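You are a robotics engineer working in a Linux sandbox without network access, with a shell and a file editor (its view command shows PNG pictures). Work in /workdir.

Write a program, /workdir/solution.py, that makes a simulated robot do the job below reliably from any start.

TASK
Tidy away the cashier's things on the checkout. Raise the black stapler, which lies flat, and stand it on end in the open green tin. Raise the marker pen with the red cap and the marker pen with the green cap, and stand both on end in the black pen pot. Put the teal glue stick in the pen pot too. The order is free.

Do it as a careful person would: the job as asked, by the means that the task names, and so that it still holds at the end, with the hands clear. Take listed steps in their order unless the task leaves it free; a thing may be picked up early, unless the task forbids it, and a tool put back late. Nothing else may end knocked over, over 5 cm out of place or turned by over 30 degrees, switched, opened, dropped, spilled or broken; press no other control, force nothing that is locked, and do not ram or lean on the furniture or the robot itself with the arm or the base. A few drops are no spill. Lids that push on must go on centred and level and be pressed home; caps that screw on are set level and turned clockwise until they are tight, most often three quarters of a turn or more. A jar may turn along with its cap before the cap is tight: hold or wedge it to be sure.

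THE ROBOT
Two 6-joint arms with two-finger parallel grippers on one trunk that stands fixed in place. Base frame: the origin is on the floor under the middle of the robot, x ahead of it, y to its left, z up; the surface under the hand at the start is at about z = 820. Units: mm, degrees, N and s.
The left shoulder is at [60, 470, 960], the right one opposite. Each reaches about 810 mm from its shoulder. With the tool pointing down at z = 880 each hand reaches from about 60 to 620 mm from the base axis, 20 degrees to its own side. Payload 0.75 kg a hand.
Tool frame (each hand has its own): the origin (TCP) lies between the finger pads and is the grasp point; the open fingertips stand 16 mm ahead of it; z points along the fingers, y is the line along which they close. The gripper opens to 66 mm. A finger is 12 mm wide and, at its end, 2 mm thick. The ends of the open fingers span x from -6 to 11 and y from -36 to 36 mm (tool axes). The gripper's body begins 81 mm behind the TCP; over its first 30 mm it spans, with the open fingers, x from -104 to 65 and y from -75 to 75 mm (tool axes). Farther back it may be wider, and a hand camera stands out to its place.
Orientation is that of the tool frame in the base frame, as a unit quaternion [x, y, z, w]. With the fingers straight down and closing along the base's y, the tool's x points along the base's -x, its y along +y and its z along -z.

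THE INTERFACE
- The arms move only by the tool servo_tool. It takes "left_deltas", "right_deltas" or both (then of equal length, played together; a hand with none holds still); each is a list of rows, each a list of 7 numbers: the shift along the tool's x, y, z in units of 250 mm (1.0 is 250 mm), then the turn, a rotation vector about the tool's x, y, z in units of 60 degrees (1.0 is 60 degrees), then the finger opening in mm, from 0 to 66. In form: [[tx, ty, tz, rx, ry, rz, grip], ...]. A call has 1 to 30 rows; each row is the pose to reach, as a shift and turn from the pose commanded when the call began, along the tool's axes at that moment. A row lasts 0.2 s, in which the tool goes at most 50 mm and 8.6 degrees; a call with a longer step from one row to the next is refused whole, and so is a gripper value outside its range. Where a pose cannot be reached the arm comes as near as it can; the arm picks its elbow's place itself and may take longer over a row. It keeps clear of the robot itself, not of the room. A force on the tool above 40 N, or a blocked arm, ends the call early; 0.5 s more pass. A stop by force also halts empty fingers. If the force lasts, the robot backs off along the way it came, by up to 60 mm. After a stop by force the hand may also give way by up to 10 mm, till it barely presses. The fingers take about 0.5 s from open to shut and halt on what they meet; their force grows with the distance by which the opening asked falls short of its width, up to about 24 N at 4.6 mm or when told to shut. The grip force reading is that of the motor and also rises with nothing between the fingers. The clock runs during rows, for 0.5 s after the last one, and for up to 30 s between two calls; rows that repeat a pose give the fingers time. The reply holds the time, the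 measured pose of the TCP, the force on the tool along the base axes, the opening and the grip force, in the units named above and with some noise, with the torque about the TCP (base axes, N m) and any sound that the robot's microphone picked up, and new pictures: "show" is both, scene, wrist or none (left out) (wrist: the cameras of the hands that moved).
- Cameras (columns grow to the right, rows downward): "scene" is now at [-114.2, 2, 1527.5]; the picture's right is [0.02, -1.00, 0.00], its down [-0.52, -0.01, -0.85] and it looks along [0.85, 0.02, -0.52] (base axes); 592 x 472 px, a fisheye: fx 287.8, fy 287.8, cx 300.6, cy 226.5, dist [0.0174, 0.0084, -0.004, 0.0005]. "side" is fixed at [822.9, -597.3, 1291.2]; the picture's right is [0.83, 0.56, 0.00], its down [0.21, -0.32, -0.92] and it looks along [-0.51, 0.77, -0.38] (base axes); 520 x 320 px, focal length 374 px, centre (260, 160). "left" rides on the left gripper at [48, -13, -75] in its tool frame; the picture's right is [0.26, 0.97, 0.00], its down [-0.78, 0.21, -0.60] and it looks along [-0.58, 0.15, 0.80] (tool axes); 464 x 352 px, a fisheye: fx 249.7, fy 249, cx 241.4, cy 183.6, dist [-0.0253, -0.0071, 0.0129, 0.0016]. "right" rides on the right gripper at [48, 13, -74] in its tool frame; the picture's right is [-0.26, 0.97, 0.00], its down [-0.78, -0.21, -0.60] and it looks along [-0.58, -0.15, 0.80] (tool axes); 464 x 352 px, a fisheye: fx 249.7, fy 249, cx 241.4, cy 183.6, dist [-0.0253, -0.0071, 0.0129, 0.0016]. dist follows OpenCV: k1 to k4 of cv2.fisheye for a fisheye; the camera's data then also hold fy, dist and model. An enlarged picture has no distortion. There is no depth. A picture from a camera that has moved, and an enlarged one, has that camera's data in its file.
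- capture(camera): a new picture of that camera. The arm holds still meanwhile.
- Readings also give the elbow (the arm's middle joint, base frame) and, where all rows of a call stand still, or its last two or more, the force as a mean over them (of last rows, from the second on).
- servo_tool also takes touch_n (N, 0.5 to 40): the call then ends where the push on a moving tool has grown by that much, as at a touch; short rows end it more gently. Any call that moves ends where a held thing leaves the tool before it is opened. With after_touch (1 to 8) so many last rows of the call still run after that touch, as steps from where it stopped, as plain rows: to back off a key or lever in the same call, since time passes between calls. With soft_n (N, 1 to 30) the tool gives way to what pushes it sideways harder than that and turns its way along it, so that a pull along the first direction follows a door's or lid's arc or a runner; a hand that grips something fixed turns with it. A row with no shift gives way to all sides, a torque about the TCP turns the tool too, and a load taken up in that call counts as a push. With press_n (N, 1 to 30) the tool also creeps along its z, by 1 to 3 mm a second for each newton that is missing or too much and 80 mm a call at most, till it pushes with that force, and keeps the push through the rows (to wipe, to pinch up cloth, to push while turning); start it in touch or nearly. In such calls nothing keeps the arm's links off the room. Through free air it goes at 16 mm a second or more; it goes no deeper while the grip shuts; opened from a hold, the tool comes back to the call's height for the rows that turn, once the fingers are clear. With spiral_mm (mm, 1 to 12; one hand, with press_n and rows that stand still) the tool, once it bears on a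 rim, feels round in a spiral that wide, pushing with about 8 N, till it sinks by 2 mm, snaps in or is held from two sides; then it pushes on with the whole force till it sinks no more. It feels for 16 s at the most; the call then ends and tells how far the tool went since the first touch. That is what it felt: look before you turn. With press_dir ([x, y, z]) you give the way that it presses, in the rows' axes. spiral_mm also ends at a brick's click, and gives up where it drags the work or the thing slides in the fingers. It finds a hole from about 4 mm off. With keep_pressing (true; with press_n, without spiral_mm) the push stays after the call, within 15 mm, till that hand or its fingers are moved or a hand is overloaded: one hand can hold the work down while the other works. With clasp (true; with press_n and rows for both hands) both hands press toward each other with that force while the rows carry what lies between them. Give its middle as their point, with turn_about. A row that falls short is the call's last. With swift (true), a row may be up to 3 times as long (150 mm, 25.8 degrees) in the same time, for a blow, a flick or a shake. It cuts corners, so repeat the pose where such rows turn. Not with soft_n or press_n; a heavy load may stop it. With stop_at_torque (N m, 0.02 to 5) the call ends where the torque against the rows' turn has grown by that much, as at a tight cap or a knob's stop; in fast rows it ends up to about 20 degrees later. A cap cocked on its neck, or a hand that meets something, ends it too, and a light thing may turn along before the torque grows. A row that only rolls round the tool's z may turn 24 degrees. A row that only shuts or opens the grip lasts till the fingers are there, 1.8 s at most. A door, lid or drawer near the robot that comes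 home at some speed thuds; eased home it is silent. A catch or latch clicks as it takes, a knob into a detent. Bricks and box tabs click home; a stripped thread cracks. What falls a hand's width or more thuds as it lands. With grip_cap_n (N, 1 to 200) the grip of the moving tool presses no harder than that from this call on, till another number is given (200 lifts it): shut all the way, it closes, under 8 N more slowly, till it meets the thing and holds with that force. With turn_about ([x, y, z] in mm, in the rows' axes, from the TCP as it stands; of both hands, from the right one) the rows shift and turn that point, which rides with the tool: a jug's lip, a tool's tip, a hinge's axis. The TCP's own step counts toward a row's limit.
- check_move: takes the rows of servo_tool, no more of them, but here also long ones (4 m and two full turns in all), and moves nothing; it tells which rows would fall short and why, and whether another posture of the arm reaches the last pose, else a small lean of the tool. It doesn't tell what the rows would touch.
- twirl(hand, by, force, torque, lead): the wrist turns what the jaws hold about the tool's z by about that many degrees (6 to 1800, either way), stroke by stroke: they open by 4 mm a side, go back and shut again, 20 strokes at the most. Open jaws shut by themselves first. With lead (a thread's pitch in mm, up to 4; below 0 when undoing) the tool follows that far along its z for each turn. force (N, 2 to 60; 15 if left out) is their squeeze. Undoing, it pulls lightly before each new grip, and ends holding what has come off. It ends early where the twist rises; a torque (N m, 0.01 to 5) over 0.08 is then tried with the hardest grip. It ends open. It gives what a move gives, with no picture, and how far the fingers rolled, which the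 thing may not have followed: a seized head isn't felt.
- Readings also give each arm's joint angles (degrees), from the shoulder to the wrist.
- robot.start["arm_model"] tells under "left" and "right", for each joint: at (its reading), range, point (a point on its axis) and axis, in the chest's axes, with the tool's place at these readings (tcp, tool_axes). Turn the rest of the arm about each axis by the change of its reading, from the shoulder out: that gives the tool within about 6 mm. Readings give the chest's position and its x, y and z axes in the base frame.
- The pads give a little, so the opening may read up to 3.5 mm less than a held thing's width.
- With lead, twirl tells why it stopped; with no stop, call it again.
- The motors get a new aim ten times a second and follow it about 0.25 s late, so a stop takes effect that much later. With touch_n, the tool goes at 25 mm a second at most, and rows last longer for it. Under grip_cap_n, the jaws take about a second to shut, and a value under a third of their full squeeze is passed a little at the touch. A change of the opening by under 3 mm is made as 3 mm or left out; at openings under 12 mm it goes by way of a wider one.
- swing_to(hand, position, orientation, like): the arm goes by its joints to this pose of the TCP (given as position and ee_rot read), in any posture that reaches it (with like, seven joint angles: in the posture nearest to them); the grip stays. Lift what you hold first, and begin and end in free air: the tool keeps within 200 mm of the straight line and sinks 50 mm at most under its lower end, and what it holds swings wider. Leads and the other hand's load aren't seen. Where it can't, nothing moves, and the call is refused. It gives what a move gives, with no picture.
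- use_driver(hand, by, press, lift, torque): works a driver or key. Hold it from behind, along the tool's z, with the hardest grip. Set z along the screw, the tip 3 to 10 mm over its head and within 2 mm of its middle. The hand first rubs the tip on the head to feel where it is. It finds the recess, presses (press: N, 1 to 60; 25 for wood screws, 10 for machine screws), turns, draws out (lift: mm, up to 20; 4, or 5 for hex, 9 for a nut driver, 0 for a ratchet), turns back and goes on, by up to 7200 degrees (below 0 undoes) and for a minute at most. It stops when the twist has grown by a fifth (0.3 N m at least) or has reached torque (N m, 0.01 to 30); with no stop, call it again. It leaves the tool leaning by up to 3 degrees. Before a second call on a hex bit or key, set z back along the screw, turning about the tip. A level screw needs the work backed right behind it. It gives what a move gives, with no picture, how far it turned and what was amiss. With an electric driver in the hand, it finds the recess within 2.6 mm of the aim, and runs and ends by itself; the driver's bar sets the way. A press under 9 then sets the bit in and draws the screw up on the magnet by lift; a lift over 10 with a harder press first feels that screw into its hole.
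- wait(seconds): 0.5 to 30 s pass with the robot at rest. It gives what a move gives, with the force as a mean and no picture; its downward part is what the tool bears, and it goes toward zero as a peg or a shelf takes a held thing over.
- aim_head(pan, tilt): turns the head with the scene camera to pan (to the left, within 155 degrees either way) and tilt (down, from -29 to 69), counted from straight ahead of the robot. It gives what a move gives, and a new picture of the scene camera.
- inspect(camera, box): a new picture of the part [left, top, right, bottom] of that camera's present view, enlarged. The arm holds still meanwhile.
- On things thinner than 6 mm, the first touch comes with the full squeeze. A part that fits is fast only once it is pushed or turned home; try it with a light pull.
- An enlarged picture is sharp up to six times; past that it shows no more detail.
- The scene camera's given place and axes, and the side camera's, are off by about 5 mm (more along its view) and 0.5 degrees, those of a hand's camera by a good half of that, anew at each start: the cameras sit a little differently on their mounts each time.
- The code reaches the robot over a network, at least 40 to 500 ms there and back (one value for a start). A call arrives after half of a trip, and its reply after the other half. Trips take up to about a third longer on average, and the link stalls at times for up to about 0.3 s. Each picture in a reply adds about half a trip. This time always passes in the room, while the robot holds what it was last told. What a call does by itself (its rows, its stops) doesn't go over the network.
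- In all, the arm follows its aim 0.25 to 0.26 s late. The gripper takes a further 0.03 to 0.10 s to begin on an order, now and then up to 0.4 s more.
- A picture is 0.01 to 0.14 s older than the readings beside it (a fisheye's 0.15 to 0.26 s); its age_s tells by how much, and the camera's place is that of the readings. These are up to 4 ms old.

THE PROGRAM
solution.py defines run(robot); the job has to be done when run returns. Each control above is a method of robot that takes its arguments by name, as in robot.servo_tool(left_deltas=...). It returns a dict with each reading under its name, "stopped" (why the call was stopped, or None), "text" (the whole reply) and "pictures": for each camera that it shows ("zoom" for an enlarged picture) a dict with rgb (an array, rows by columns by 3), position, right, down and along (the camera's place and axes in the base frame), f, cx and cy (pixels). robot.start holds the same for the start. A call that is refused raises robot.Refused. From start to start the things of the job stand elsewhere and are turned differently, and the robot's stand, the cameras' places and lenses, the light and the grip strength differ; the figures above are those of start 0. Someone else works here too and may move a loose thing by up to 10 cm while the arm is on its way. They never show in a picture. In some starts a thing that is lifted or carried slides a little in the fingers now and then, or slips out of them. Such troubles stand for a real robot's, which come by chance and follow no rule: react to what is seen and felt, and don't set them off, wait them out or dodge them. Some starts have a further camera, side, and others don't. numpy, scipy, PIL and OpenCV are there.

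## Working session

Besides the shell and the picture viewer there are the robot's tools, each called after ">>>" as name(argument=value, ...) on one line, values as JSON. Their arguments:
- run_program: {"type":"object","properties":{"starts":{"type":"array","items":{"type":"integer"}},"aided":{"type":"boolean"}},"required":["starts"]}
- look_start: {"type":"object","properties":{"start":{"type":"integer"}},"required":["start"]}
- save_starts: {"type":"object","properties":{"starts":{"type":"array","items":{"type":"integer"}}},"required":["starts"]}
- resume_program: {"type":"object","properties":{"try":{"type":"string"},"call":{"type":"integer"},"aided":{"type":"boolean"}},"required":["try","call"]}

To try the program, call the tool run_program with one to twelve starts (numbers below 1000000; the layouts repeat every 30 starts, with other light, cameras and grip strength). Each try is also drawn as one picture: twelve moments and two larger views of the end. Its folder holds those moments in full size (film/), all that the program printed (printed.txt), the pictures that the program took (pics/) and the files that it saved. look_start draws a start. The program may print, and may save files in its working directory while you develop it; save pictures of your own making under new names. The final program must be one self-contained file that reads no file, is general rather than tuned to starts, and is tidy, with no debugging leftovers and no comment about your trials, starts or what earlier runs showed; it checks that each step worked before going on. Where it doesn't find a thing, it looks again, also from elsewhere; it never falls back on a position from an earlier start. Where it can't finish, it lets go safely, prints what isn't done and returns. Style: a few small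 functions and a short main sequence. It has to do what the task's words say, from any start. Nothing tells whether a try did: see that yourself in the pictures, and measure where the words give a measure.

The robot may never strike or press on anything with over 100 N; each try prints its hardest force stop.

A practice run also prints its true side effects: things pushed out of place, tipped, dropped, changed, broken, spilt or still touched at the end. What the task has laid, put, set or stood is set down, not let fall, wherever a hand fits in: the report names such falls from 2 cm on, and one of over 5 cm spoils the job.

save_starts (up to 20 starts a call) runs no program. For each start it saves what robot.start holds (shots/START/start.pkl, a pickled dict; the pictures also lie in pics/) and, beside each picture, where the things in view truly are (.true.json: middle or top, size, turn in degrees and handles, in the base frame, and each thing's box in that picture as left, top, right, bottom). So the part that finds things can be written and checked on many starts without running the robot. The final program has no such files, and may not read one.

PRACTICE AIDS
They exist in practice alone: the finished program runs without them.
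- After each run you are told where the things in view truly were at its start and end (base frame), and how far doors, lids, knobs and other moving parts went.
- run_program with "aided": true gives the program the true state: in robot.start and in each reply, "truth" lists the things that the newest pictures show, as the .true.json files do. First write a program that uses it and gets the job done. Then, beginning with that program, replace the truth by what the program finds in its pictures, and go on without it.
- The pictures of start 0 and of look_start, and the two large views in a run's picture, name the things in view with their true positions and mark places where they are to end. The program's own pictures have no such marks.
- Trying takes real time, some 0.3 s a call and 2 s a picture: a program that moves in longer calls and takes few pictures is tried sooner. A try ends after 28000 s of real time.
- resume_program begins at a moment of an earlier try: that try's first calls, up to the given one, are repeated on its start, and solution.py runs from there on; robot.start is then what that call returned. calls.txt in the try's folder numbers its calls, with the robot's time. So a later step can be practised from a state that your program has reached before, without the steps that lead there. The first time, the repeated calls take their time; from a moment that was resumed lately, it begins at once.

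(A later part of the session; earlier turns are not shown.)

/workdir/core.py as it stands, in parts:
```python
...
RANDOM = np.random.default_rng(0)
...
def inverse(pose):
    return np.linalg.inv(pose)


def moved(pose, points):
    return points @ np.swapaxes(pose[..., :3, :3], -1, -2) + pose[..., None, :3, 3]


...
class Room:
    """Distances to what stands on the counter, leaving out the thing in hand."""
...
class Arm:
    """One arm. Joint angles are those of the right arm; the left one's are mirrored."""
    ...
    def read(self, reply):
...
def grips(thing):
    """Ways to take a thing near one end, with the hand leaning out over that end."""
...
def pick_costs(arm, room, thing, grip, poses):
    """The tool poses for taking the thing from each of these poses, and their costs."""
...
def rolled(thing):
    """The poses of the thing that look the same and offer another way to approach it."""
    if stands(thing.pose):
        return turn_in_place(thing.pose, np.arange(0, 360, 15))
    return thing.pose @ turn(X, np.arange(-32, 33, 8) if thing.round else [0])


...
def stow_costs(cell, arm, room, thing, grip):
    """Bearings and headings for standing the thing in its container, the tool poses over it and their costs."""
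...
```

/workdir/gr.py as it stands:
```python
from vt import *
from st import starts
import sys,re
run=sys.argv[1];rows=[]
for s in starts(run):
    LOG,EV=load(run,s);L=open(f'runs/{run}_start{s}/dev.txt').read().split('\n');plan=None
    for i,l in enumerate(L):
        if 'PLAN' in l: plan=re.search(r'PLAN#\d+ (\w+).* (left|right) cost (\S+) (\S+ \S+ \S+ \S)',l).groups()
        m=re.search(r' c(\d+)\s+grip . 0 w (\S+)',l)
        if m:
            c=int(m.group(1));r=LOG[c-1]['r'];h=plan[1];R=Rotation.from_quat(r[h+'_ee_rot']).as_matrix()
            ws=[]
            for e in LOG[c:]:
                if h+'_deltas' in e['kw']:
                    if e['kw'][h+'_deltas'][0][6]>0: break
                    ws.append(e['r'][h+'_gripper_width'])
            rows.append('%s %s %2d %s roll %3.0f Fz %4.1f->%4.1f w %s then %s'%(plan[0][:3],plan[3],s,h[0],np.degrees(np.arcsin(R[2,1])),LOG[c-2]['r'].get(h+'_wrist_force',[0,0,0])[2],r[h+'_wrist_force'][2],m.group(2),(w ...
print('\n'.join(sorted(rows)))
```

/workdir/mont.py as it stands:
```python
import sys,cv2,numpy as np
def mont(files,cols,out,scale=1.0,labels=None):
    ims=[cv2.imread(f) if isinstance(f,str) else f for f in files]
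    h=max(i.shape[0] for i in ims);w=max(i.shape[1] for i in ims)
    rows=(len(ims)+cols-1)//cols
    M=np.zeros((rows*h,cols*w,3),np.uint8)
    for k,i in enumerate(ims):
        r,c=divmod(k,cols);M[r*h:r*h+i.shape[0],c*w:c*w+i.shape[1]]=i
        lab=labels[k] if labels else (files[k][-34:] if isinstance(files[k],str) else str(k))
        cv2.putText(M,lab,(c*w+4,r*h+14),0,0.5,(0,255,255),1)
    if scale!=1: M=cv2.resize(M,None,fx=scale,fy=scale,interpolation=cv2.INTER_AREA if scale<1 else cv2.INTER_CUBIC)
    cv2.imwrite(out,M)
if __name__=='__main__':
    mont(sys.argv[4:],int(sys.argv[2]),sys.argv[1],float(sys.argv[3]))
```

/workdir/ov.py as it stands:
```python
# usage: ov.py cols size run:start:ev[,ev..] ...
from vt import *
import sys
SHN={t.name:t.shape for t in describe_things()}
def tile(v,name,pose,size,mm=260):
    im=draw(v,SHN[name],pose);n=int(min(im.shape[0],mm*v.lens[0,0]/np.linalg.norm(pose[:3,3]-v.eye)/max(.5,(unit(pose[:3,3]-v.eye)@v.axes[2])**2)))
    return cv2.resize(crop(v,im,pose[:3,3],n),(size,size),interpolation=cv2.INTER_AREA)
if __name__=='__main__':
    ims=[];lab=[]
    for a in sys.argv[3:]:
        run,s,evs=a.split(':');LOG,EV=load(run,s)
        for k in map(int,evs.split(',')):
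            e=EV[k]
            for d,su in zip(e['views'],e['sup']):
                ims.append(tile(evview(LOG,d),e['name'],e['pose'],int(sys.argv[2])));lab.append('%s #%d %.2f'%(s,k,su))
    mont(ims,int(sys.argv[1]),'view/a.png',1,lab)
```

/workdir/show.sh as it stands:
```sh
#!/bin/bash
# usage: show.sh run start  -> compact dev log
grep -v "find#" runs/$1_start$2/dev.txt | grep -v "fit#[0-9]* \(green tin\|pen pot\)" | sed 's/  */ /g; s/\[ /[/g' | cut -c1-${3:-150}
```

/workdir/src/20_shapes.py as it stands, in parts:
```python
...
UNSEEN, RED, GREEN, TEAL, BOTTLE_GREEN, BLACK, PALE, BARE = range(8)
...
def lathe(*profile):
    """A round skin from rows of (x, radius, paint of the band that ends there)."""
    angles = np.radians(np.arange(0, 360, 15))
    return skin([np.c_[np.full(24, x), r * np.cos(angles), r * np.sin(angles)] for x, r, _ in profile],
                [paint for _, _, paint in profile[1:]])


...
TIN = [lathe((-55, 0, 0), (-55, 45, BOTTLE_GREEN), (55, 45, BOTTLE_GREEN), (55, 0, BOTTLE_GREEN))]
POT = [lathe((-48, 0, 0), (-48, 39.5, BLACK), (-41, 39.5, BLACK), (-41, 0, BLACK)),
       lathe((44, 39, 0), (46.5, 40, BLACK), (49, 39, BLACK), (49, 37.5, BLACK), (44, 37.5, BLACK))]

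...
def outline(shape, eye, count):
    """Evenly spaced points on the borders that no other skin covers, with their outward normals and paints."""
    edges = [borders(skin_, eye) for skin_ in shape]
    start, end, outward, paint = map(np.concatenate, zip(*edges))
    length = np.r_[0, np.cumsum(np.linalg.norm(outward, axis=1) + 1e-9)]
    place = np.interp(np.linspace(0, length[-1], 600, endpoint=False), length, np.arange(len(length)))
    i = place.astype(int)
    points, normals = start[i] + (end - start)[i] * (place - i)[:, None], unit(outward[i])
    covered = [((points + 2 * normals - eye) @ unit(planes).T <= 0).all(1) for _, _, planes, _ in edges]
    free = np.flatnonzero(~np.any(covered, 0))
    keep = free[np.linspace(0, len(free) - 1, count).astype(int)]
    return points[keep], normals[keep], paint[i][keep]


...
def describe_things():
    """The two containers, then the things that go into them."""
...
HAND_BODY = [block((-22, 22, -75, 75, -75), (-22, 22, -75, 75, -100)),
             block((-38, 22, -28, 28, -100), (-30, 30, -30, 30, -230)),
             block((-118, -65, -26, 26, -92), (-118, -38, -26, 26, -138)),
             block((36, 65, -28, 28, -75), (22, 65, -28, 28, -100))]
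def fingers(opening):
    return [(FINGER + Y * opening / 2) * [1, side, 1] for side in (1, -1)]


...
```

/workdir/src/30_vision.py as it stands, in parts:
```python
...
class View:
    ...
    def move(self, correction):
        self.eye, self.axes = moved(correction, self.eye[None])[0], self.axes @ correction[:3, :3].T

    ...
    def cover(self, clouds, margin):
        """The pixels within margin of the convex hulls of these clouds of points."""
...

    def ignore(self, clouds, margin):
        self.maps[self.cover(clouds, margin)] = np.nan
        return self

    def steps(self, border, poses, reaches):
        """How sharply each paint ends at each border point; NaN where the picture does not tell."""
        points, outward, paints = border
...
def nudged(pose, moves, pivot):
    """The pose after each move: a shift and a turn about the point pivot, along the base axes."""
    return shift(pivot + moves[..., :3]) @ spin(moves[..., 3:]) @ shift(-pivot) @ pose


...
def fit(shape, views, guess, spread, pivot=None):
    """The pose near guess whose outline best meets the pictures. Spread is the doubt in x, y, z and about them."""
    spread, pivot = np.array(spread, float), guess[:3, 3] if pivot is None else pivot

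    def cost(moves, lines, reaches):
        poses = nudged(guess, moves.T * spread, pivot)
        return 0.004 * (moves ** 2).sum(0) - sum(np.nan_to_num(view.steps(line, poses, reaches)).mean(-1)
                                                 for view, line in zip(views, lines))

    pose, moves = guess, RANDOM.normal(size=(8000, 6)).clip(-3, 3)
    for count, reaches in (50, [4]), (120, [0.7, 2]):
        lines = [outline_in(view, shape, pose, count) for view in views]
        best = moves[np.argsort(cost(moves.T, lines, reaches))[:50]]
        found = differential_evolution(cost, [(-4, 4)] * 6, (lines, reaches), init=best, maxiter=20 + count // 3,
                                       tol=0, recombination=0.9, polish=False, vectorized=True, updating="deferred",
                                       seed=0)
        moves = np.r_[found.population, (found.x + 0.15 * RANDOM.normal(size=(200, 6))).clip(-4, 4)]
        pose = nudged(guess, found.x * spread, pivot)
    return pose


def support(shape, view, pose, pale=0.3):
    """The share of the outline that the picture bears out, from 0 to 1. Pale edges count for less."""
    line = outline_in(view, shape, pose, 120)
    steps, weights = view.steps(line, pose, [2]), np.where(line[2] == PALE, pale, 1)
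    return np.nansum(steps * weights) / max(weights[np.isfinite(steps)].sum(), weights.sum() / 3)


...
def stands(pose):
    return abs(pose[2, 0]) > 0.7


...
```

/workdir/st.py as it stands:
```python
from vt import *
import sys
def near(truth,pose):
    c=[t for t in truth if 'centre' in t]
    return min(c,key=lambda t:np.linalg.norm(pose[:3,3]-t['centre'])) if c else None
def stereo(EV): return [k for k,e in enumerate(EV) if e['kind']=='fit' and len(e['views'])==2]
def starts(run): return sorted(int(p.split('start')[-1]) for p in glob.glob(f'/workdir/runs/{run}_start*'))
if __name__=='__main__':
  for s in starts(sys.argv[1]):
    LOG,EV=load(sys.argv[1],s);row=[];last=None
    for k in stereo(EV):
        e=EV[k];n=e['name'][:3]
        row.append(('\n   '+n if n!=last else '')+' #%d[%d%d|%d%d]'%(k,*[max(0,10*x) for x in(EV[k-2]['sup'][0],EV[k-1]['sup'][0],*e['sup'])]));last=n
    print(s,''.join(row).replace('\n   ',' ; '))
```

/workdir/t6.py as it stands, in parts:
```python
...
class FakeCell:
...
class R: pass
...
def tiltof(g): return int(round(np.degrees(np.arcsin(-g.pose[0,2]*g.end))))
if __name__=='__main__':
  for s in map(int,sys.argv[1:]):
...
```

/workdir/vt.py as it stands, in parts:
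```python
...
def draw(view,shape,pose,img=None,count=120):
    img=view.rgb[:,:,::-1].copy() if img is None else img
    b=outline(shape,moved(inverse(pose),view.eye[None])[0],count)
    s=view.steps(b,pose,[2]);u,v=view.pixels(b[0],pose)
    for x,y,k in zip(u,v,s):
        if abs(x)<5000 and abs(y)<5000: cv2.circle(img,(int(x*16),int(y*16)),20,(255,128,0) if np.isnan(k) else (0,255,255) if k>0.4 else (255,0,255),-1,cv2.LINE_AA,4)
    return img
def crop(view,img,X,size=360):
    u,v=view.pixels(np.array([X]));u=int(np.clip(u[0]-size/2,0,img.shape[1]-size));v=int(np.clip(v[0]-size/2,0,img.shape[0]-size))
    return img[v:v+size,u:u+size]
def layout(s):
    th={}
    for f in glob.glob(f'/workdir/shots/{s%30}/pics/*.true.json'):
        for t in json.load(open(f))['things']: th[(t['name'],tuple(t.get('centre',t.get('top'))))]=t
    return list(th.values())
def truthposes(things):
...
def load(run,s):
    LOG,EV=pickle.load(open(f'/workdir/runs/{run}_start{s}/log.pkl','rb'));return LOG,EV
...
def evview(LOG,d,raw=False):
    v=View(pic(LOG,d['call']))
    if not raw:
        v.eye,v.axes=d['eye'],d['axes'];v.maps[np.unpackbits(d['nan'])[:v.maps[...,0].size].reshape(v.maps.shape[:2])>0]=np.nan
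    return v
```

```bash
cd /workdir; cat > q.py <<'E'
from vt import *
from st import *
from ov import SHN
ims=[];lab=[];rows=[]
for name in ('stapler','marker'):
  for s in starts('016'):
    LOG,EV=load('016',s)
    c=[k for k,e in enumerate(EV) if e['kind']=='inside' and name in e['name']]
    if name=='marker': print(s,[(EV[k]['name'][:3],round(float(EV[k]['sup'][0]),2)) for k in range(len(EV)) if EV[k]['kind']=='inside' and EV[k]['name']!='stapler'])
    if not c: continue
    k=c[-1];e=EV[k];v=evview(LOG,e['views'][0]);pose=e['pose']
    n=int(200*v.lens[0,0]/np.linalg.norm(pose[:3,3]-v.eye))
    ims.append(cv2.resize(crop(v,draw(v,SHN[e['name']],pose,count=60),e['home'][:3,3]+30*Z,n),(230,230),interpolation=cv2.INTER_AREA));lab.append('%s #%d %.2f'%(s,k,e['sup'][0]))
mont(ims,6,'view/a.png',1,lab)
E
python3 q.py
```

```text
0 [('glu', 0.82), ('glu', 0.82), ('glu', 0.8), ('red', 0.73), ('glu', 0.8), ('red', 0.75), ('glu', 0.81), ('red', 0.71)]
1 [('glu', 0.66), ('glu', 0.65), ('red', 0.64), ('glu', 0.65), ('red', 0.63), ('gre', 0.54)]
2 [('red', 0.77), ('red', 0.78), ('gre', 0.54)]
6 []
9 [('glu', 0.82), ('glu', 0.65), ('red', 0.65), ('glu', 0.65), ('red', 0.64), ('glu', 0.67), ('red', 0.63)]
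10 [('red', 0.78), ('red', 0.77), ('red', 0.77)]
11 [('glu', 0.85), ('glu', 0.86), ('red', 0.66), ('glu', 0.87), ('red', 0.66), ('glu', 0.86), ('red', 0.66)]
12 [('glu', 0.83), ('glu', 0.82), ('red', 0.76), ('glu', 0.76), ('red', 0.75), ('gre', 0.34)]
19 [('glu', 0.82), ('glu', 0.82), ('red', 0.72), ('glu', 0.83), ('red', 0.71), ('glu', 0.83), ('red', 0.7)]
22 []
```

View /workdir/view/a.png

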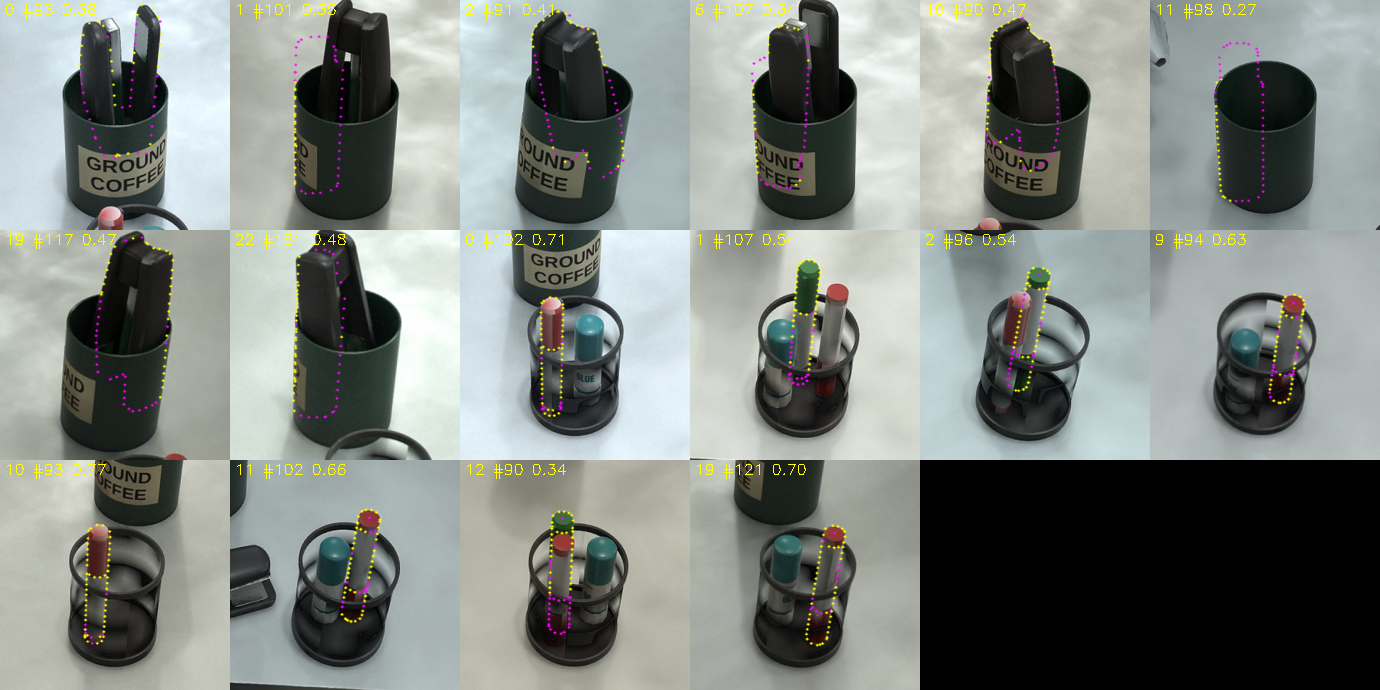

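```bash
cd /workdir; cat > q.py <<'E'
from vt import *
from st import *
import collections
D=collections.defaultdict(list)
for s in starts('016'):
    LOG,EV=load('016',s)
    for e in LOG:
        if e['name']!='servo_tool': continue
        h='left' if 'left_deltas' in e['kw'] else 'right';r=e['r'];q=r[h+'_joint angles']
        D[int(q[3]//4*4)].append((round(float(np.linalg.norm(r[h+'_wrist_force']))),s))
        if r.get('stopped') and 'force' in r['stopped']: print(s,q,r[h+'_wrist_force'],r[h+'_position'])
for k in sorted(D):
    if k<90: print(k,len(D[k]),sorted(D[k])[::-1][:5])
E
python3 q.py; ./show.sh 016 12 150 | grep -v settle | head -12; python3 - <<'E'
from vt import *
for s in range(30):
    T=truthposes(layout(s))
    print('%2d'%s,' '.join('%s %3d,%4d%s'%(n[:3],*T[n][:2,3],'' if stands(T[n]) else ',%4d'%np.degrees(np.arctan2(T[n][1,0],T[n][0,0]))) for n in ('tin','stapler','pen pot','glue stick','red marker','green marker') if n in T))
E
```

```text
10 [-8.7, 11.5, 0.0, 132.0, 46.2, 53.7, -145.5] [4.4, -1.7, -1.3] [352.2, 397.3, 839.7]
22 [46.2, 53.2, 0.0, 47.8, -135.7, 14.6, -39.0] [-7.2, 3.1, 0.4] [616.6, -58.8, 1033.0]
22 [46.2, 53.2, 0.0, 49.7, -135.0, 14.7, -38.7] [-14.3, 10.4, 0.2] [615.3, -56.7, 1016.5]
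22 [46.2, 53.1, 0.0, 51.2, -133.7, 14.6, -39.2] [-13.9, 8.7, -1.2] [614.3, -54.8, 1004.0]
22 [46.2, 53.0, 0.0, 52.7, -134.3, 15.1, -38.2] [-14.3, 8.5, 1.5] [613.1, -52.4, 994.3]
36 1 [(13, 10)]
40 18 [(36, 6), (34, 10), (34, 6), (32, 2), (31, 10)]
44 16 [(39, 6), (35, 6), (34, 22), (31, 22), (30, 22)]
48 16 [(33, 10), (31, 1), (25, 2), (18, 22), (18, 10)]
52 21 [(30, 2), (28, 2), (24, 6), (24, 1), (23, 2)]
56 63 [(30, 10), (30, 1), (29, 1), (29, 1), (28, 19)]
60 38 [(31, 2), (27, 0), (26, 2), (26, 2), (25, 2)]
64 58 [(28, 19), (28, 19), (27, 19), (27, 19), (27, 2)]
68 98 [(24, 22), (24, 22), (24, 2), (23, 19), (23, 2)]
72 94 [(23, 22), (23, 2), (23, 0), (22, 19), (22, 12)]
76 88 [(25, 11), (23, 2), (22, 2), (21, 22), (21, 22)]
80 95 [(22, 19), (22, 11), (22, 11), (22, 2), (21, 19)]
84 101 [(21, 11), (20, 11), (20, 6), (19, 22), (19, 22)]
88 103 [(23, 11), (23, 0), (22, 9), (22, 0), (22, 0)]
 6.0 c16 PLAN#12 stapler left cost 22.5 e+1 s20 t0 B RELAY [390. 90. 850.] 1.1s
 35.2 c19 fit#13 stapler d [4.9 0.1 -5.2] rot [0.2 1.4 2.1] sup [0.88] err [4.3 -5.6 8.8] tilt 0 yaw 24.0
 38.3 c21 fit#14 stapler d [6. -5.4 4.1] rot [-0.7 -1.3 -2.1] sup [0.48] err [-29.7 -19. 12.9] tilt 0 yaw 23.0
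 48.4 c28 grip l 0 w 30.1 f 32.9
 63.8 c36 grip l 60 w 60.1 f 0.2
 75.0 c47 SETBACK neither hand finds a way
 75.0 c54 SETBACK neither hand finds a way
 75.0 c61 PLAN#35 glue stick right cost 1.0 e+1 s36 t77 B [120. 120. -1.] 5.8s
 112.5 c63 fit#36 glue stick d [5.1 15.7 -9.6] rot [-3.9 -0.5 1.3] sup [0.88] err [4.9 5.1 -9.1] tilt 0 yaw 154.0
 115.4 c65 fit#37 glue stick d [-2.3 -0.6 2. ] rot [-0.2 0.1 0.3] sup [0.86] err [2.7 4.5 -7.1] tilt 0 yaw 154.0
 124.7 c72 grip r 0 w 23.4 f 32.9
 134.8 c78 fit#40 glue stick d [0.4 -13.3 3. ] rot [-0.7 1.6 -0.4] sup [0.51, 0.57] err [-2.3 -5.6 2. ] tilt 5 yaw -167.0
 0 tin 590,   9 sta 484, 264,  57 pen 436,  -7 glu 432,-165 red 591,-138, -95 gre 370, 255, -82
 1 tin 632, -48 sta 455, -13, -65 pen 325, -79 glu 414,-401 red 515,-270,  39 gre 328, 211, -66
 2 tin 703,-170 sta 396,  14, 166 pen 435,-174 glu 591,-434 red 562,-170, -70 gre 312, 169, 124
 3 tin 567,  71 sta 465, 331,  85 pen 381, -36 glu 580,-187 red 525, -56,-139 gre 315, 381, -46
 4 tin 631,  86 sta 405, 280, 112 pen 395,  83 glu 454,-144 red 497, -49,   6 gre 302, 301, -73
 5 tin 617,  -4 sta 346, 103,-144 pen 270,-156 glu 438,-230 red 558,-154, 109 gre 293, 330,  81
 6 tin 621,  18 sta 363,  77,-119 pen 336, -70 glu 387,-334 red 454,-219,  72 gre 381, 209,-156
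 7 tin 678, 100 sta 529,  84,  29 pen 451, -72 glu 548,-245 red 649, -70,  21 gre 390, 362,-171
 8 tin 555,  -4 sta 380,  66,  -3 pen 338,-139 glu 497,-286 red 634,-151, 117 gre 323, 329,-118
 9 tin 595,  31 sta 443,  61,-155 pen 297, -75 glu 517,-250 red 464,-140, 149 gre 427, 334, 132
10 tin 641, -94 sta 419,  53,-155 pen 452, -60 glu 418,-290 red 475,-166,-152 gre 334, 353, -97
11 tin 480,   8 sta 433, 173, 153 pen 284,-114 glu 511,-247 red 505,-170,  22 gre 503, 319, -81
12 sta 359,  62,  24 pen 329, -69 glu 380,-377 red 449,-145,  63 gre 414, 280, 109
13 tin 620,-121 sta 420,  57,  18 pen 422, -67 glu 411,-235 red 546,-272, -78 gre 487, 221,  36
14 tin 708,-276 sta 415,-125,  46 pen 367,-325 glu 546,-587 red 613,-414, 151 gre 419,  96,  15
15 tin 534,  41 sta 306, 205, 108 pen 327, -26 glu 507,-226 red 601, -76,-176 gre 395, 404, 124
16 tin 554,  91 sta 308, 205,  15 pen 440, 125 glu 496,-292 red 448,-143, -62 gre 373, 407,-162
17 tin 630,  41 sta 331, 169, 173 pen 383,  66 glu 414,-215 red 458, -41,  12 gre 370, 296, 124
18 tin 458, -59 sta 332,  85,-139 pen 349,-139 glu 515,-192 red 632,-180,  13 gre 376, 322,  23
19 tin 628,-122 sta 421,  69, 161 pen 438,-126 glu 567,-273 red 486,-274, 106 gre 405, 251,  43
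20 tin 586, -54 sta 462,  69,  76 pen 409, -79 glu 552,-260 red 440,-270,  61 gre 308, 167,-135
21 tin 549,-115 sta 447,  58,-160 pen 281,-155 glu 538,-301 red 429,-309,  -6 gre 371, 255,-175
22 tin 609, -70 sta 411,  58, 106 pen 447, -84 glu 467,-342 red 631,-247, 116 gre 574, 293,  97
23 tin 625, 313 sta 323, 408,  65 pen 358, 199 glu 459, -58 red 593, 198,-170 gre 365, 627,  85
24 tin 477, -54 sta 470, 105,  38 pen 326,-105 glu 368,-204 red 606,-138,   7 gre 462, 278, -27
25 tin 630, -43 sta 405,  47,  75 pen 299, -55 glu 481,-350 red 475,-240, -19 gre 301, 217,  98
26 tin 650,-197 sta 447,  30, 145 pen 329,-122 glu 468,-353 red 506,-163,-154 gre 332, 201,-176
27 tin 584, -29 sta 443,  86,  -7 pen 376,   8 glu 476,-303 red 493,-126, -13 gre 376, 344, -22
28 tin 658,-256 sta 332, -76, 103 pen 453,-295 glu 430,-496 red 511,-485,  84 gre 376,  83, -74
29 tin 671, -98 sta 359, 101, 109 pen 426, -85 glu 463,-199 red 597,-243, 170 gre 489, 272,  12
```

```bash
cd /workdir; cat > t7.py <<'E'
# replay a logged plan: t7.py run start ev
from t6 import *
def replay(run,s,k):
    LOG,EV=load(run,s);e=EV[k];rob=R();rob.start=pickle.load(open(f'shots/{int(s)%30}/start.pkl','rb'))
    c=FakeCell();c.arms=[Arm(rob,'left'),Arm(rob,'right')];c.head=e['head'];c.things=describe_things()
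    for t,(p,st,r) in zip(c.things,e['things']): t.pose,t.stowed,t.rest=p,st,(t.rests[r.index(True)] if True in r else None)
    th=next(t for t in c.things if t.name==e['name']);H=[np.float32(a) for a in e['clutter']]
    return c,Room(*H,[t for t in c.things if t is not th and t.pose is not None]),th,H
def table(c,room,th):
    rows={}
    for arm,g in product(c.arms,list(grips(th))):
        p=pick_costs(arm,room,th,g,rolled(th))[1].min();s=stow_costs(c,arm,room,th,g)[2].min()
        rows.setdefault((arm.name[0],int(g.pose[0,3].round()),'A' if g.pose[0,0]*g.end>0 else 'B'),[]).append('%3.0f/%-3.0f'%(p,s))
    for k,v in rows.items(): print('%s %3d %s'%k,' '.join(v).replace('inf',' - '))
if __name__=='__main__':
    c,room,th,H=replay(sys.argv[1],sys.argv[2],int(sys.argv[3]))
    print([(t.name[:3],t.pose[:3,3].round().tolist()) for t in c.things if t.pose is not None]);table(c,room,th)
    im=cv2.applyColorMap(np.uint8(H[0].clip(0,255)),cv2.COLORMAP_JET);im[room.field[...,2]<0]|=np.uint8(128);im[H[1]<=0]//=2
    cv2.imwrite('view/a.png',cv2.resize(im[::-1,::-1],None,fx=2,fy=2,interpolation=0))
E
python3 - <<'E'
from vt import *
LOG,EV=load('016',12);print([k for k,e in enumerate(EV) if e['kind']=='plan'])
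E
python3 t7.py 016 12 21
```

```text
[12, 21, 28, 35, 54, 74]
[('gre', [654.0, -84.0, 875.0]), ('pen', [328.0, -74.0, 869.0]), ('sta', [415.0, 107.0, 850.0]), ('glu', [380.0, -388.0, 869.0]), ('red', [447.0, -153.0, 829.0]), ('gre', [411.0, 274.0, 829.0])]
l  20 A   1/ -    1/ -    3/ -    4/ -    7/ -    9/ -   - / - 
l  20 B   0/ -    0/ -    1/ -    1/ -    2/ -    4/ -    8/ - 
l  29 A   1/ -    2/ -    3/ -    5/ -    8/ -   - / -   - / - 
l  29 B   0/ -    0/ -    1/ -    2/ -    3/ -    5/ -   10/ - 
l  38 A   1/ -    2/ -    4/ -    6/ -    9/ -   - / -   - / - 
l  38 B   0/ -    0/ -    1/ -    2/ -    3/ -    6/ -   11/ - 
l -20 A   1/ -    0/ -    0/ -    0/ -    0/ -    1/ -    4/ - 
l -20 B   0/ -    0/ -    2/ -    5/ -    6/ -    7/ -    7/ - 
l -29 A   1/ -    0/ -    0/ -    0/ -    1/ -    2/ -    6/ - 
l -29 B   0/ -    1/ -    4/ -    7/ -    7/ -    7/ -    7/ - 
l -38 A   0/ -    0/ -    0/ -    1/ -    1/ -    3/ -    9/ - 
l -38 B   0/ -    2/ -    4/ -    7/ -    7/ -    7/ -    7/ - 
r  20 A  - /17   - /15   - /18   - / -   - / -   - / -   - / - 
r  20 B  - /18   - /16   - / -   - / -   - / -   - / -   - / - 
r  29 A  - /13   - /13   - / -   - / -   - / -   - / -   - / - 
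r  29 B  - /13   - /14   - / -   - / -   - / -   - / -   - / - 
r  38 A  - /11   - /13   - / -   - / -   - / -   - / -   - / - 
r  38 B  - /11   - /13   - / -   - / -   - / -   - / -   - / - 
r -20 A  - /16   - /14   - /18   - / -    9/ -    3/ -    4/ - 
r -20 B  - /16   - /14   - /19   - / -   - / -   11/ -    7/ - 
r -29 A  - /12   - /11   - /18   - / -    6/ -    2/ -    6/ - 
r -29 B  - /12   - /12   - /16   - / -   - / -    9/ -    7/ - 
r -38 A  - /10   - /12   - / -   - / -    4/ -    3/ -    9/ - 
r -38 B  - /10   - /12   - / -   - / -   - / -    8/ -    7/ - 
```

```bash
cd /workdir
cat > q.py <<'E'
from vt import *
from st import *
from scipy.optimize import minimize
data=[]
for s in starts('016'):
    LOG,EV=load('016',s)
    e=max([e for e in EV[:12] if e['kind']=='find' and e['name']=='pen pot'],key=lambda e:e['sup'][0]);data.append((evview(LOG,e['views'][0]),e['pose'],[2,2,.2,.2,.2,1]))
    c=[e for e in EV if e['kind']=='fit' and e['name']=='pen pot']
    if c: data.append((evview(LOG,c[0]['views'][0]),c[0]['pose'],[2,2,2,1,1,1]))
def potA(r,rb,top,w,h):
    return [lathe((-49,0,0),(-49,rb,BLACK),(-41,rb,BLACK),(-41,0,BLACK)),lathe((top-h,r-1,0),(top-h/2,r,BLACK),(top,r-1,BLACK),(top,r-w,BLACK),(top-h,r-w,BLACK))]
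def potB(r,rb,top,w,h):
    return [lathe((-49,0,0),(-49,rb,BLACK),(top-h,r-1,BLACK),(top-h/2,r,BLACK),(top,r-1,BLACK),(top,r-w,BLACK),(top-h,r-w,BLACK))]
for f in (potA,potB):
  for p in ((41.5,40,48,3.5,4),(41.5,40,48,3.5,5),(41,40,48,3.5,4),(41.5,40.5,48,3.5,4),(41.5,40,48,4.5,3),(42,40,48,4,4)):
    sh=f(*p);su=np.array([support(sh,v,fit(sh,[v],g,sp)) for v,g,sp in data]);print(f.__name__,p,'%.3f %.3f'%(su[::2].mean(),su[1::2].mean()),(su*100).astype(int))
E
python3 q.py
```

```text
potA (41.5, 40, 48, 3.5, 4) 0.669 0.715 [56 71 75 78 63 73 73 67 70 77 66 57 73 81 75 69 63 62 50 73]
potA (41.5, 40, 48, 3.5, 5) 0.670 0.735 [55 75 75 80 63 76 74 67 73 78 66 61 72 82 72 70 64 69 50 72]
potA (41, 40, 48, 3.5, 4) 0.655 0.735 [57 73 74 80 61 75 70 69 72 77 65 61 73 81 71 69 65 68 43 77]
potA (41.5, 40.5, 48, 3.5, 4) 0.693 0.726 [60 73 77 79 65 75 77 69 74 77 65 59 78 81 77 68 63 66 52 74]
potA (41.5, 40, 48, 4.5, 3) 0.661 0.732 [57 72 75 81 59 77 72 68 70 76 67 60 73 81 73 67 61 69 49 76]
potA (42, 40, 48, 4, 4) 0.673 0.706 [58 74 77 78 64 70 71 67 74 76 64 55 73 82 72 66 62 63 54 71]
potB (41.5, 40, 48, 3.5, 4) 0.656 0.658 [62 81 69 67 67 73 63 59 62 71 69 49 66 71 68 67 61 49 64 66]
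potB (41.5, 40, 48, 3.5, 5) 0.677 0.671 [61 81 69 64 71 74 68 63 65 68 70 54 71 73 70 66 64 56 62 67]
potB (41, 40, 48, 3.5, 4) 0.640 0.685 [61 82 69 67 65 76 61 66 59 74 68 53 66 72 68 70 62 53 57 68]
potB (41.5, 40.5, 48, 3.5, 4) 0.641 0.658 [60 82 70 67 67 75 60 62 59 69 66 49 65 70 67 66 56 49 66 64]
potB (41.5, 40, 48, 4.5, 3) 0.582 0.626 [57 77 61 64 62 72 55 55 53 66 64 46 57 64 57 64 55 52 55 60]
potB (42, 40, 48, 4, 4) 0.639 0.648 [59 82 69 65 64 72 60 64 60 68 67 45 67 68 64 67 57 50 67 61]
```

```bash
cd /workdir; cp -r src src_v1; python3 - <<'E'
import re
def sub(f,a,b):
    s=open(f).read(); assert s.count(a)==1,(f,a,s.count(a)); open(f,'w').write(s.replace(a,b))
f='src/20_shapes.py'
sub(f,'''POT = [lathe((-48, 0, 0), (-48, 39.5, BLACK), (-41, 39.5, BLACK), (-41, 0, BLACK)),
       lathe((44, 39, 0), (46.5, 40, BLACK), (49, 39, BLACK), (49, 37.5, BLACK), (44, 37.5, BLACK))]''',
'''POT = [lathe((-49, 0, 0), (-49, 40, BLACK), (43, 40.5, BLACK), (45.5, 41.5, BLACK), (48.5, 40.5, BLACK),
             (48.5, 38, BLACK), (43, 38, BLACK))]''')
sub(f,'''    """Evenly spaced points on the borders that no other skin covers, with their outward normals and paints."""''',
'''    """Points on the borders that no other skin covers, denser at the ends, with their outward normals and paints."""''')
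sub(f,'np.linalg.norm(outward, axis=1) + 1e-9','np.linalg.norm(outward * [2.2, 1, 1], axis=1) + 1e-9')
f='src/30_vision.py'
sub(f,'''    def ignore(self, clouds, margin):
        self.maps[self.cover(clouds, margin)] = np.nan
        return self
''','''    def ignore(self, clouds, margin):
        """Blank out what is dark in front of these clouds of points."""
        dark = cv2.dilate((self.maps[..., BLACK] > 0.3).astype(np.uint8), np.ones((5, 5))) > 0
        self.maps[self.cover(clouds, margin) & dark] = np.nan
        return self
''')
sub(f,'''        moves = np.r_[found.population, (found.x + 0.15 * RANDOM.normal(size=(200, 6))).clip(-4, 4)]
        pose = nudged(guess, found.x * spread, pivot)
''','''        pose = nudged(guess, found.x * spread, pivot)
        lengthwise = np.outer(np.arange(-40, 40, 0.5), np.r_[pose[:3, 0], 0, 0, 0] / spread)
        moves = np.r_[found.population, found.x + lengthwise, found.x + 0.15 * RANDOM.normal(size=(200, 6))].clip(-4, 4)
''')
E
./build.sh devwrap.py
cat > b1.py <<'E'
# stereo benchmark
from vt import *
from st import *
from ov import SHN,tile
import sys
def blocks(pose,w): return [moved(pose,p) for p in fingers(w)+HAND_BODY]
def redo(LOG,EV,k):
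    e=EV[k];h=EV[k-2];front,side=[evview(LOG,d,True) for d in e['views']]
    i=int(np.linalg.norm(e['arms'][1][0][:3,3]-e['pivot'])<1);arm,helper=e['arms'][i],e['arms'][1-i]
    front.ignore(blocks(*arm)+blocks(*helper),MARGIN);side.ignore(blocks(*helper)[:2],3)
    hs=SHN[h['name']];home=fit(hs,[front],h['pose'],[4,4,.2,.2,.2,5])
    side.move(home@inverse(fit(hs,[side],home,[5,5,5,2.5,2.5,2.5],side.eye)));side.ignore(blocks(*arm),MARGIN)
    sh=SHN[e['name']];p=fit(sh,[front,side],e['guess'],[8,8,8,6,6,6],e['pivot'])
    return p,home,(front,side),[support(hs,v,home) for v in(front,side)]+[support(sh,v,p) for v in(front,side)]
def err(e,h,p,home):
    t=near(e['truth'],p);ht=near(h['truth'],home)
    if t is None: return np.full(3,np.nan)
    c=moved(p,np.array([[0,0,-14 if e['name']=='stapler' else 0]]))[0]
    he=home[:3,3]-ht['centre'] if ht else np.zeros(3)
    return c-t['centre']-he*.85
MARGIN=6
if __name__=='__main__':
  run=sys.argv[1];ims=[];lab=[];A=[];B=[]
  for s in starts(run):
    LOG,EV=load(run,s)
    for k in stereo(EV):
        e=EV[k];p,home,vs,su=redo(LOG,EV,k);a=err(e,EV[k-2],e['pose'],EV[k-2]['pose']);b=err(e,EV[k-2],p,home);A.append(a);B.append(b)
        if max(np.linalg.norm(a),np.linalg.norm(b))>7 or min(su)<.42:
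            print(s,k,e['name'][:3],a,np.round(e['sup'],2).tolist(),b,np.round(su,2).tolist())
            if np.linalg.norm(b)>7 or min(su[2:])<.35:
                for v in vs: ims.append(tile(v,e['name'],p,230));lab.append('%d #%d'%(s,k))
  print(len(A),np.nanmedian(np.abs(A),0),np.nanmedian(np.abs(B),0),np.nanmedian(B,0))
  if ims: mont(ims[:36],6,'view/a.png',1,lab[:36])
E
time python3 b1.py 016
```

```text
0 33 glu [1.  0.8 1.9] [0.59, 0.37] [1.4 0.4 1. ] [0.58, 0.86, 0.66, 0.24]
0 36 glu [ 0.3 -0.8  3. ] [0.57, 0.34] [ 2.4 -1.1 -0.5] [0.55, 0.73, 0.68, 0.32]
0 80 gre [12.9 -0.8 -9.4] [0.68, 0.08] [ 4.6 -0.9 -2.3] [0.63, 0.71, 0.77, 0.64]
0 95 gre [10.5  0.6 -7.4] [0.7, 0.13] [-1.4  0.8  2.5] [0.61, 0.71, 0.74, 0.55]
1 98 gre [ 0.7 -0.5  1.3] [0.63, 0.36] [-7.   1.1  5.6] [0.63, 0.36, 0.51, 0.49]
2 36 glu [-3.1  2.2  4.8] [0.33, 0.53] [ 2.  -1.4 -0.5] [0.66, 0.82, 0.3, 0.64]
2 49 glu [-1.6  3.5 -8.8] [0.31, 0.31] [0.7 1.  0.1] [0.65, 0.83, 0.32, 0.32]
2 52 glu [-1.9  2.4  2. ] [0.43, 0.29] [ 2.   0.7 -0.9] [0.63, 0.8, 0.33, 0.3]
2 68 red [-0.4 -0.3  0.1] [0.72, 0.59] [ 1.5 -1.3 -3.2] [0.66, 0.82, 0.72, 0.4]
9 17 sta [ 2.4  1.1 -0.3] [0.72, 0.48] [-6.4  1.2  3. ] [0.81, 0.72, 0.72, 0.42]
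9 88 gre [  3.6  -2.6 -13.3] [0.58, 0.18] [1.6 0.6 0.6] [0.62, 0.55, 0.79, 0.09]
10 17 sta [ 5.1 -1.1 -5.2] [0.82, 0.68] [ 2.8 -0.8 -3.4] [0.58, 0.46, 0.81, 0.63]
10 20 sta [ 3.9 -0.4 -8.2] [0.93, 0.61] [-4.5  1.4 -2.6] [0.63, 0.66, 0.88, 0.62]
10 23 sta [ 1.3 -0.7 -6.5] [0.8, 0.66] [ 3.3 -0.5 -7.2] [0.49, 0.53, 0.77, 0.57]
11 36 glu [ 1.6 -0.4  1.7] [0.39, 0.8] [-1.6  1.5  2. ] [0.72, 0.7, 0.32, 0.5]
11 39 glu [ 1.6 -1.4  1.2] [0.31, 0.79] [-0.9 -0.1  2.7] [0.68, 0.74, 0.32, 0.46]
11 42 glu [ 0.1 -0.8  3.1] [0.3, 0.64] [0.2 0.2 2.9] [0.59, 0.63, 0.31, 0.53]
11 80 gre [ 11.3  -5.8 -10.7] [0.8, 0.06] [-2.7 -0.9  3.9] [0.69, 0.62, 0.75, 0.27]
11 95 gre [ 10.7  -6.2 -10.1] [0.79, 0.06] [-1.5 -1.8  3.5] [0.68, 0.64, 0.78, 0.21]
12 82 gre [ 0.5 -1.3  1.2] [0.45, 0.47] [ 5.1 -1.2 -3.3] [0.68, 0.65, 0.38, 0.58]
19 26 sta [ -1.5  -0.  -29.4] [0.35, 0.45] [ -0.8   0.1 -27.9] [0.59, 0.78, 0.3, 0.37]
19 29 sta [ -1.3   0.6 -33.1] [0.41, 0.52] [ -4.9   3.  -36.7] [0.55, 0.78, 0.28, 0.49]
19 32 sta [  0.8  -2.2 -33.5] [0.39, 0.52] [ -2.3  -0.9 -32.3] [0.59, 0.79, 0.36, 0.46]
19 45 glu [-1.7  1.2  2.9] [0.68, 0.36] [-0.1 -0.2  1.6] [0.63, 0.57, 0.68, 0.31]
19 48 glu [-0.7  2.2 -9.8] [0.3, 0.25] [-1.7  1.2  1. ] [0.55, 0.49, 0.4, 0.29]
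19 78 red [ 4.8 -0.7 -2.5] [0.68, 0.52] [ 8.8 -2.6  0.6] [0.66, 0.64, 0.39, 0.63]
19 99 gre [-3.7  1.6  3. ] [0.57, 0.05] [-7.4  2.4  5.3] [0.61, 0.63, 0.6, 0.81]
19 114 gre [-0.7  0.1 -0.9] [0.56, 0.0] [-8.7  2.   5.5] [0.54, 0.56, 0.59, 0.8]
22 20 sta [-4.2  0.6  9.2] [0.93, 0.47] [-6.3  0.4  7.9] [0.59, 0.69, 0.93, 0.39]
22 23 sta [-3.8  1.2  5.9] [0.79, 0.58] [-0.5  0.5  3.7] [0.6, 0.66, 0.85, 0.52]
22 26 sta [-0.5 -0.1  4.5] [0.94, 0.5] [-4.4 -1.8  5.6] [0.64, 0.57, 0.71, 0.43]
22 164 gre [ 3.1  2.3 -1.1] [0.57, 0.7] [-6.4  1.5  2.8] [0.6, 0.64, 0.27, 0.78]
91 [1.5 0.8 2. ] [1.8 0.8 1.9] [0.7 0.4 1.3]
real	0m34.793s
user	0m34.458s
sys	0m0.420s
```

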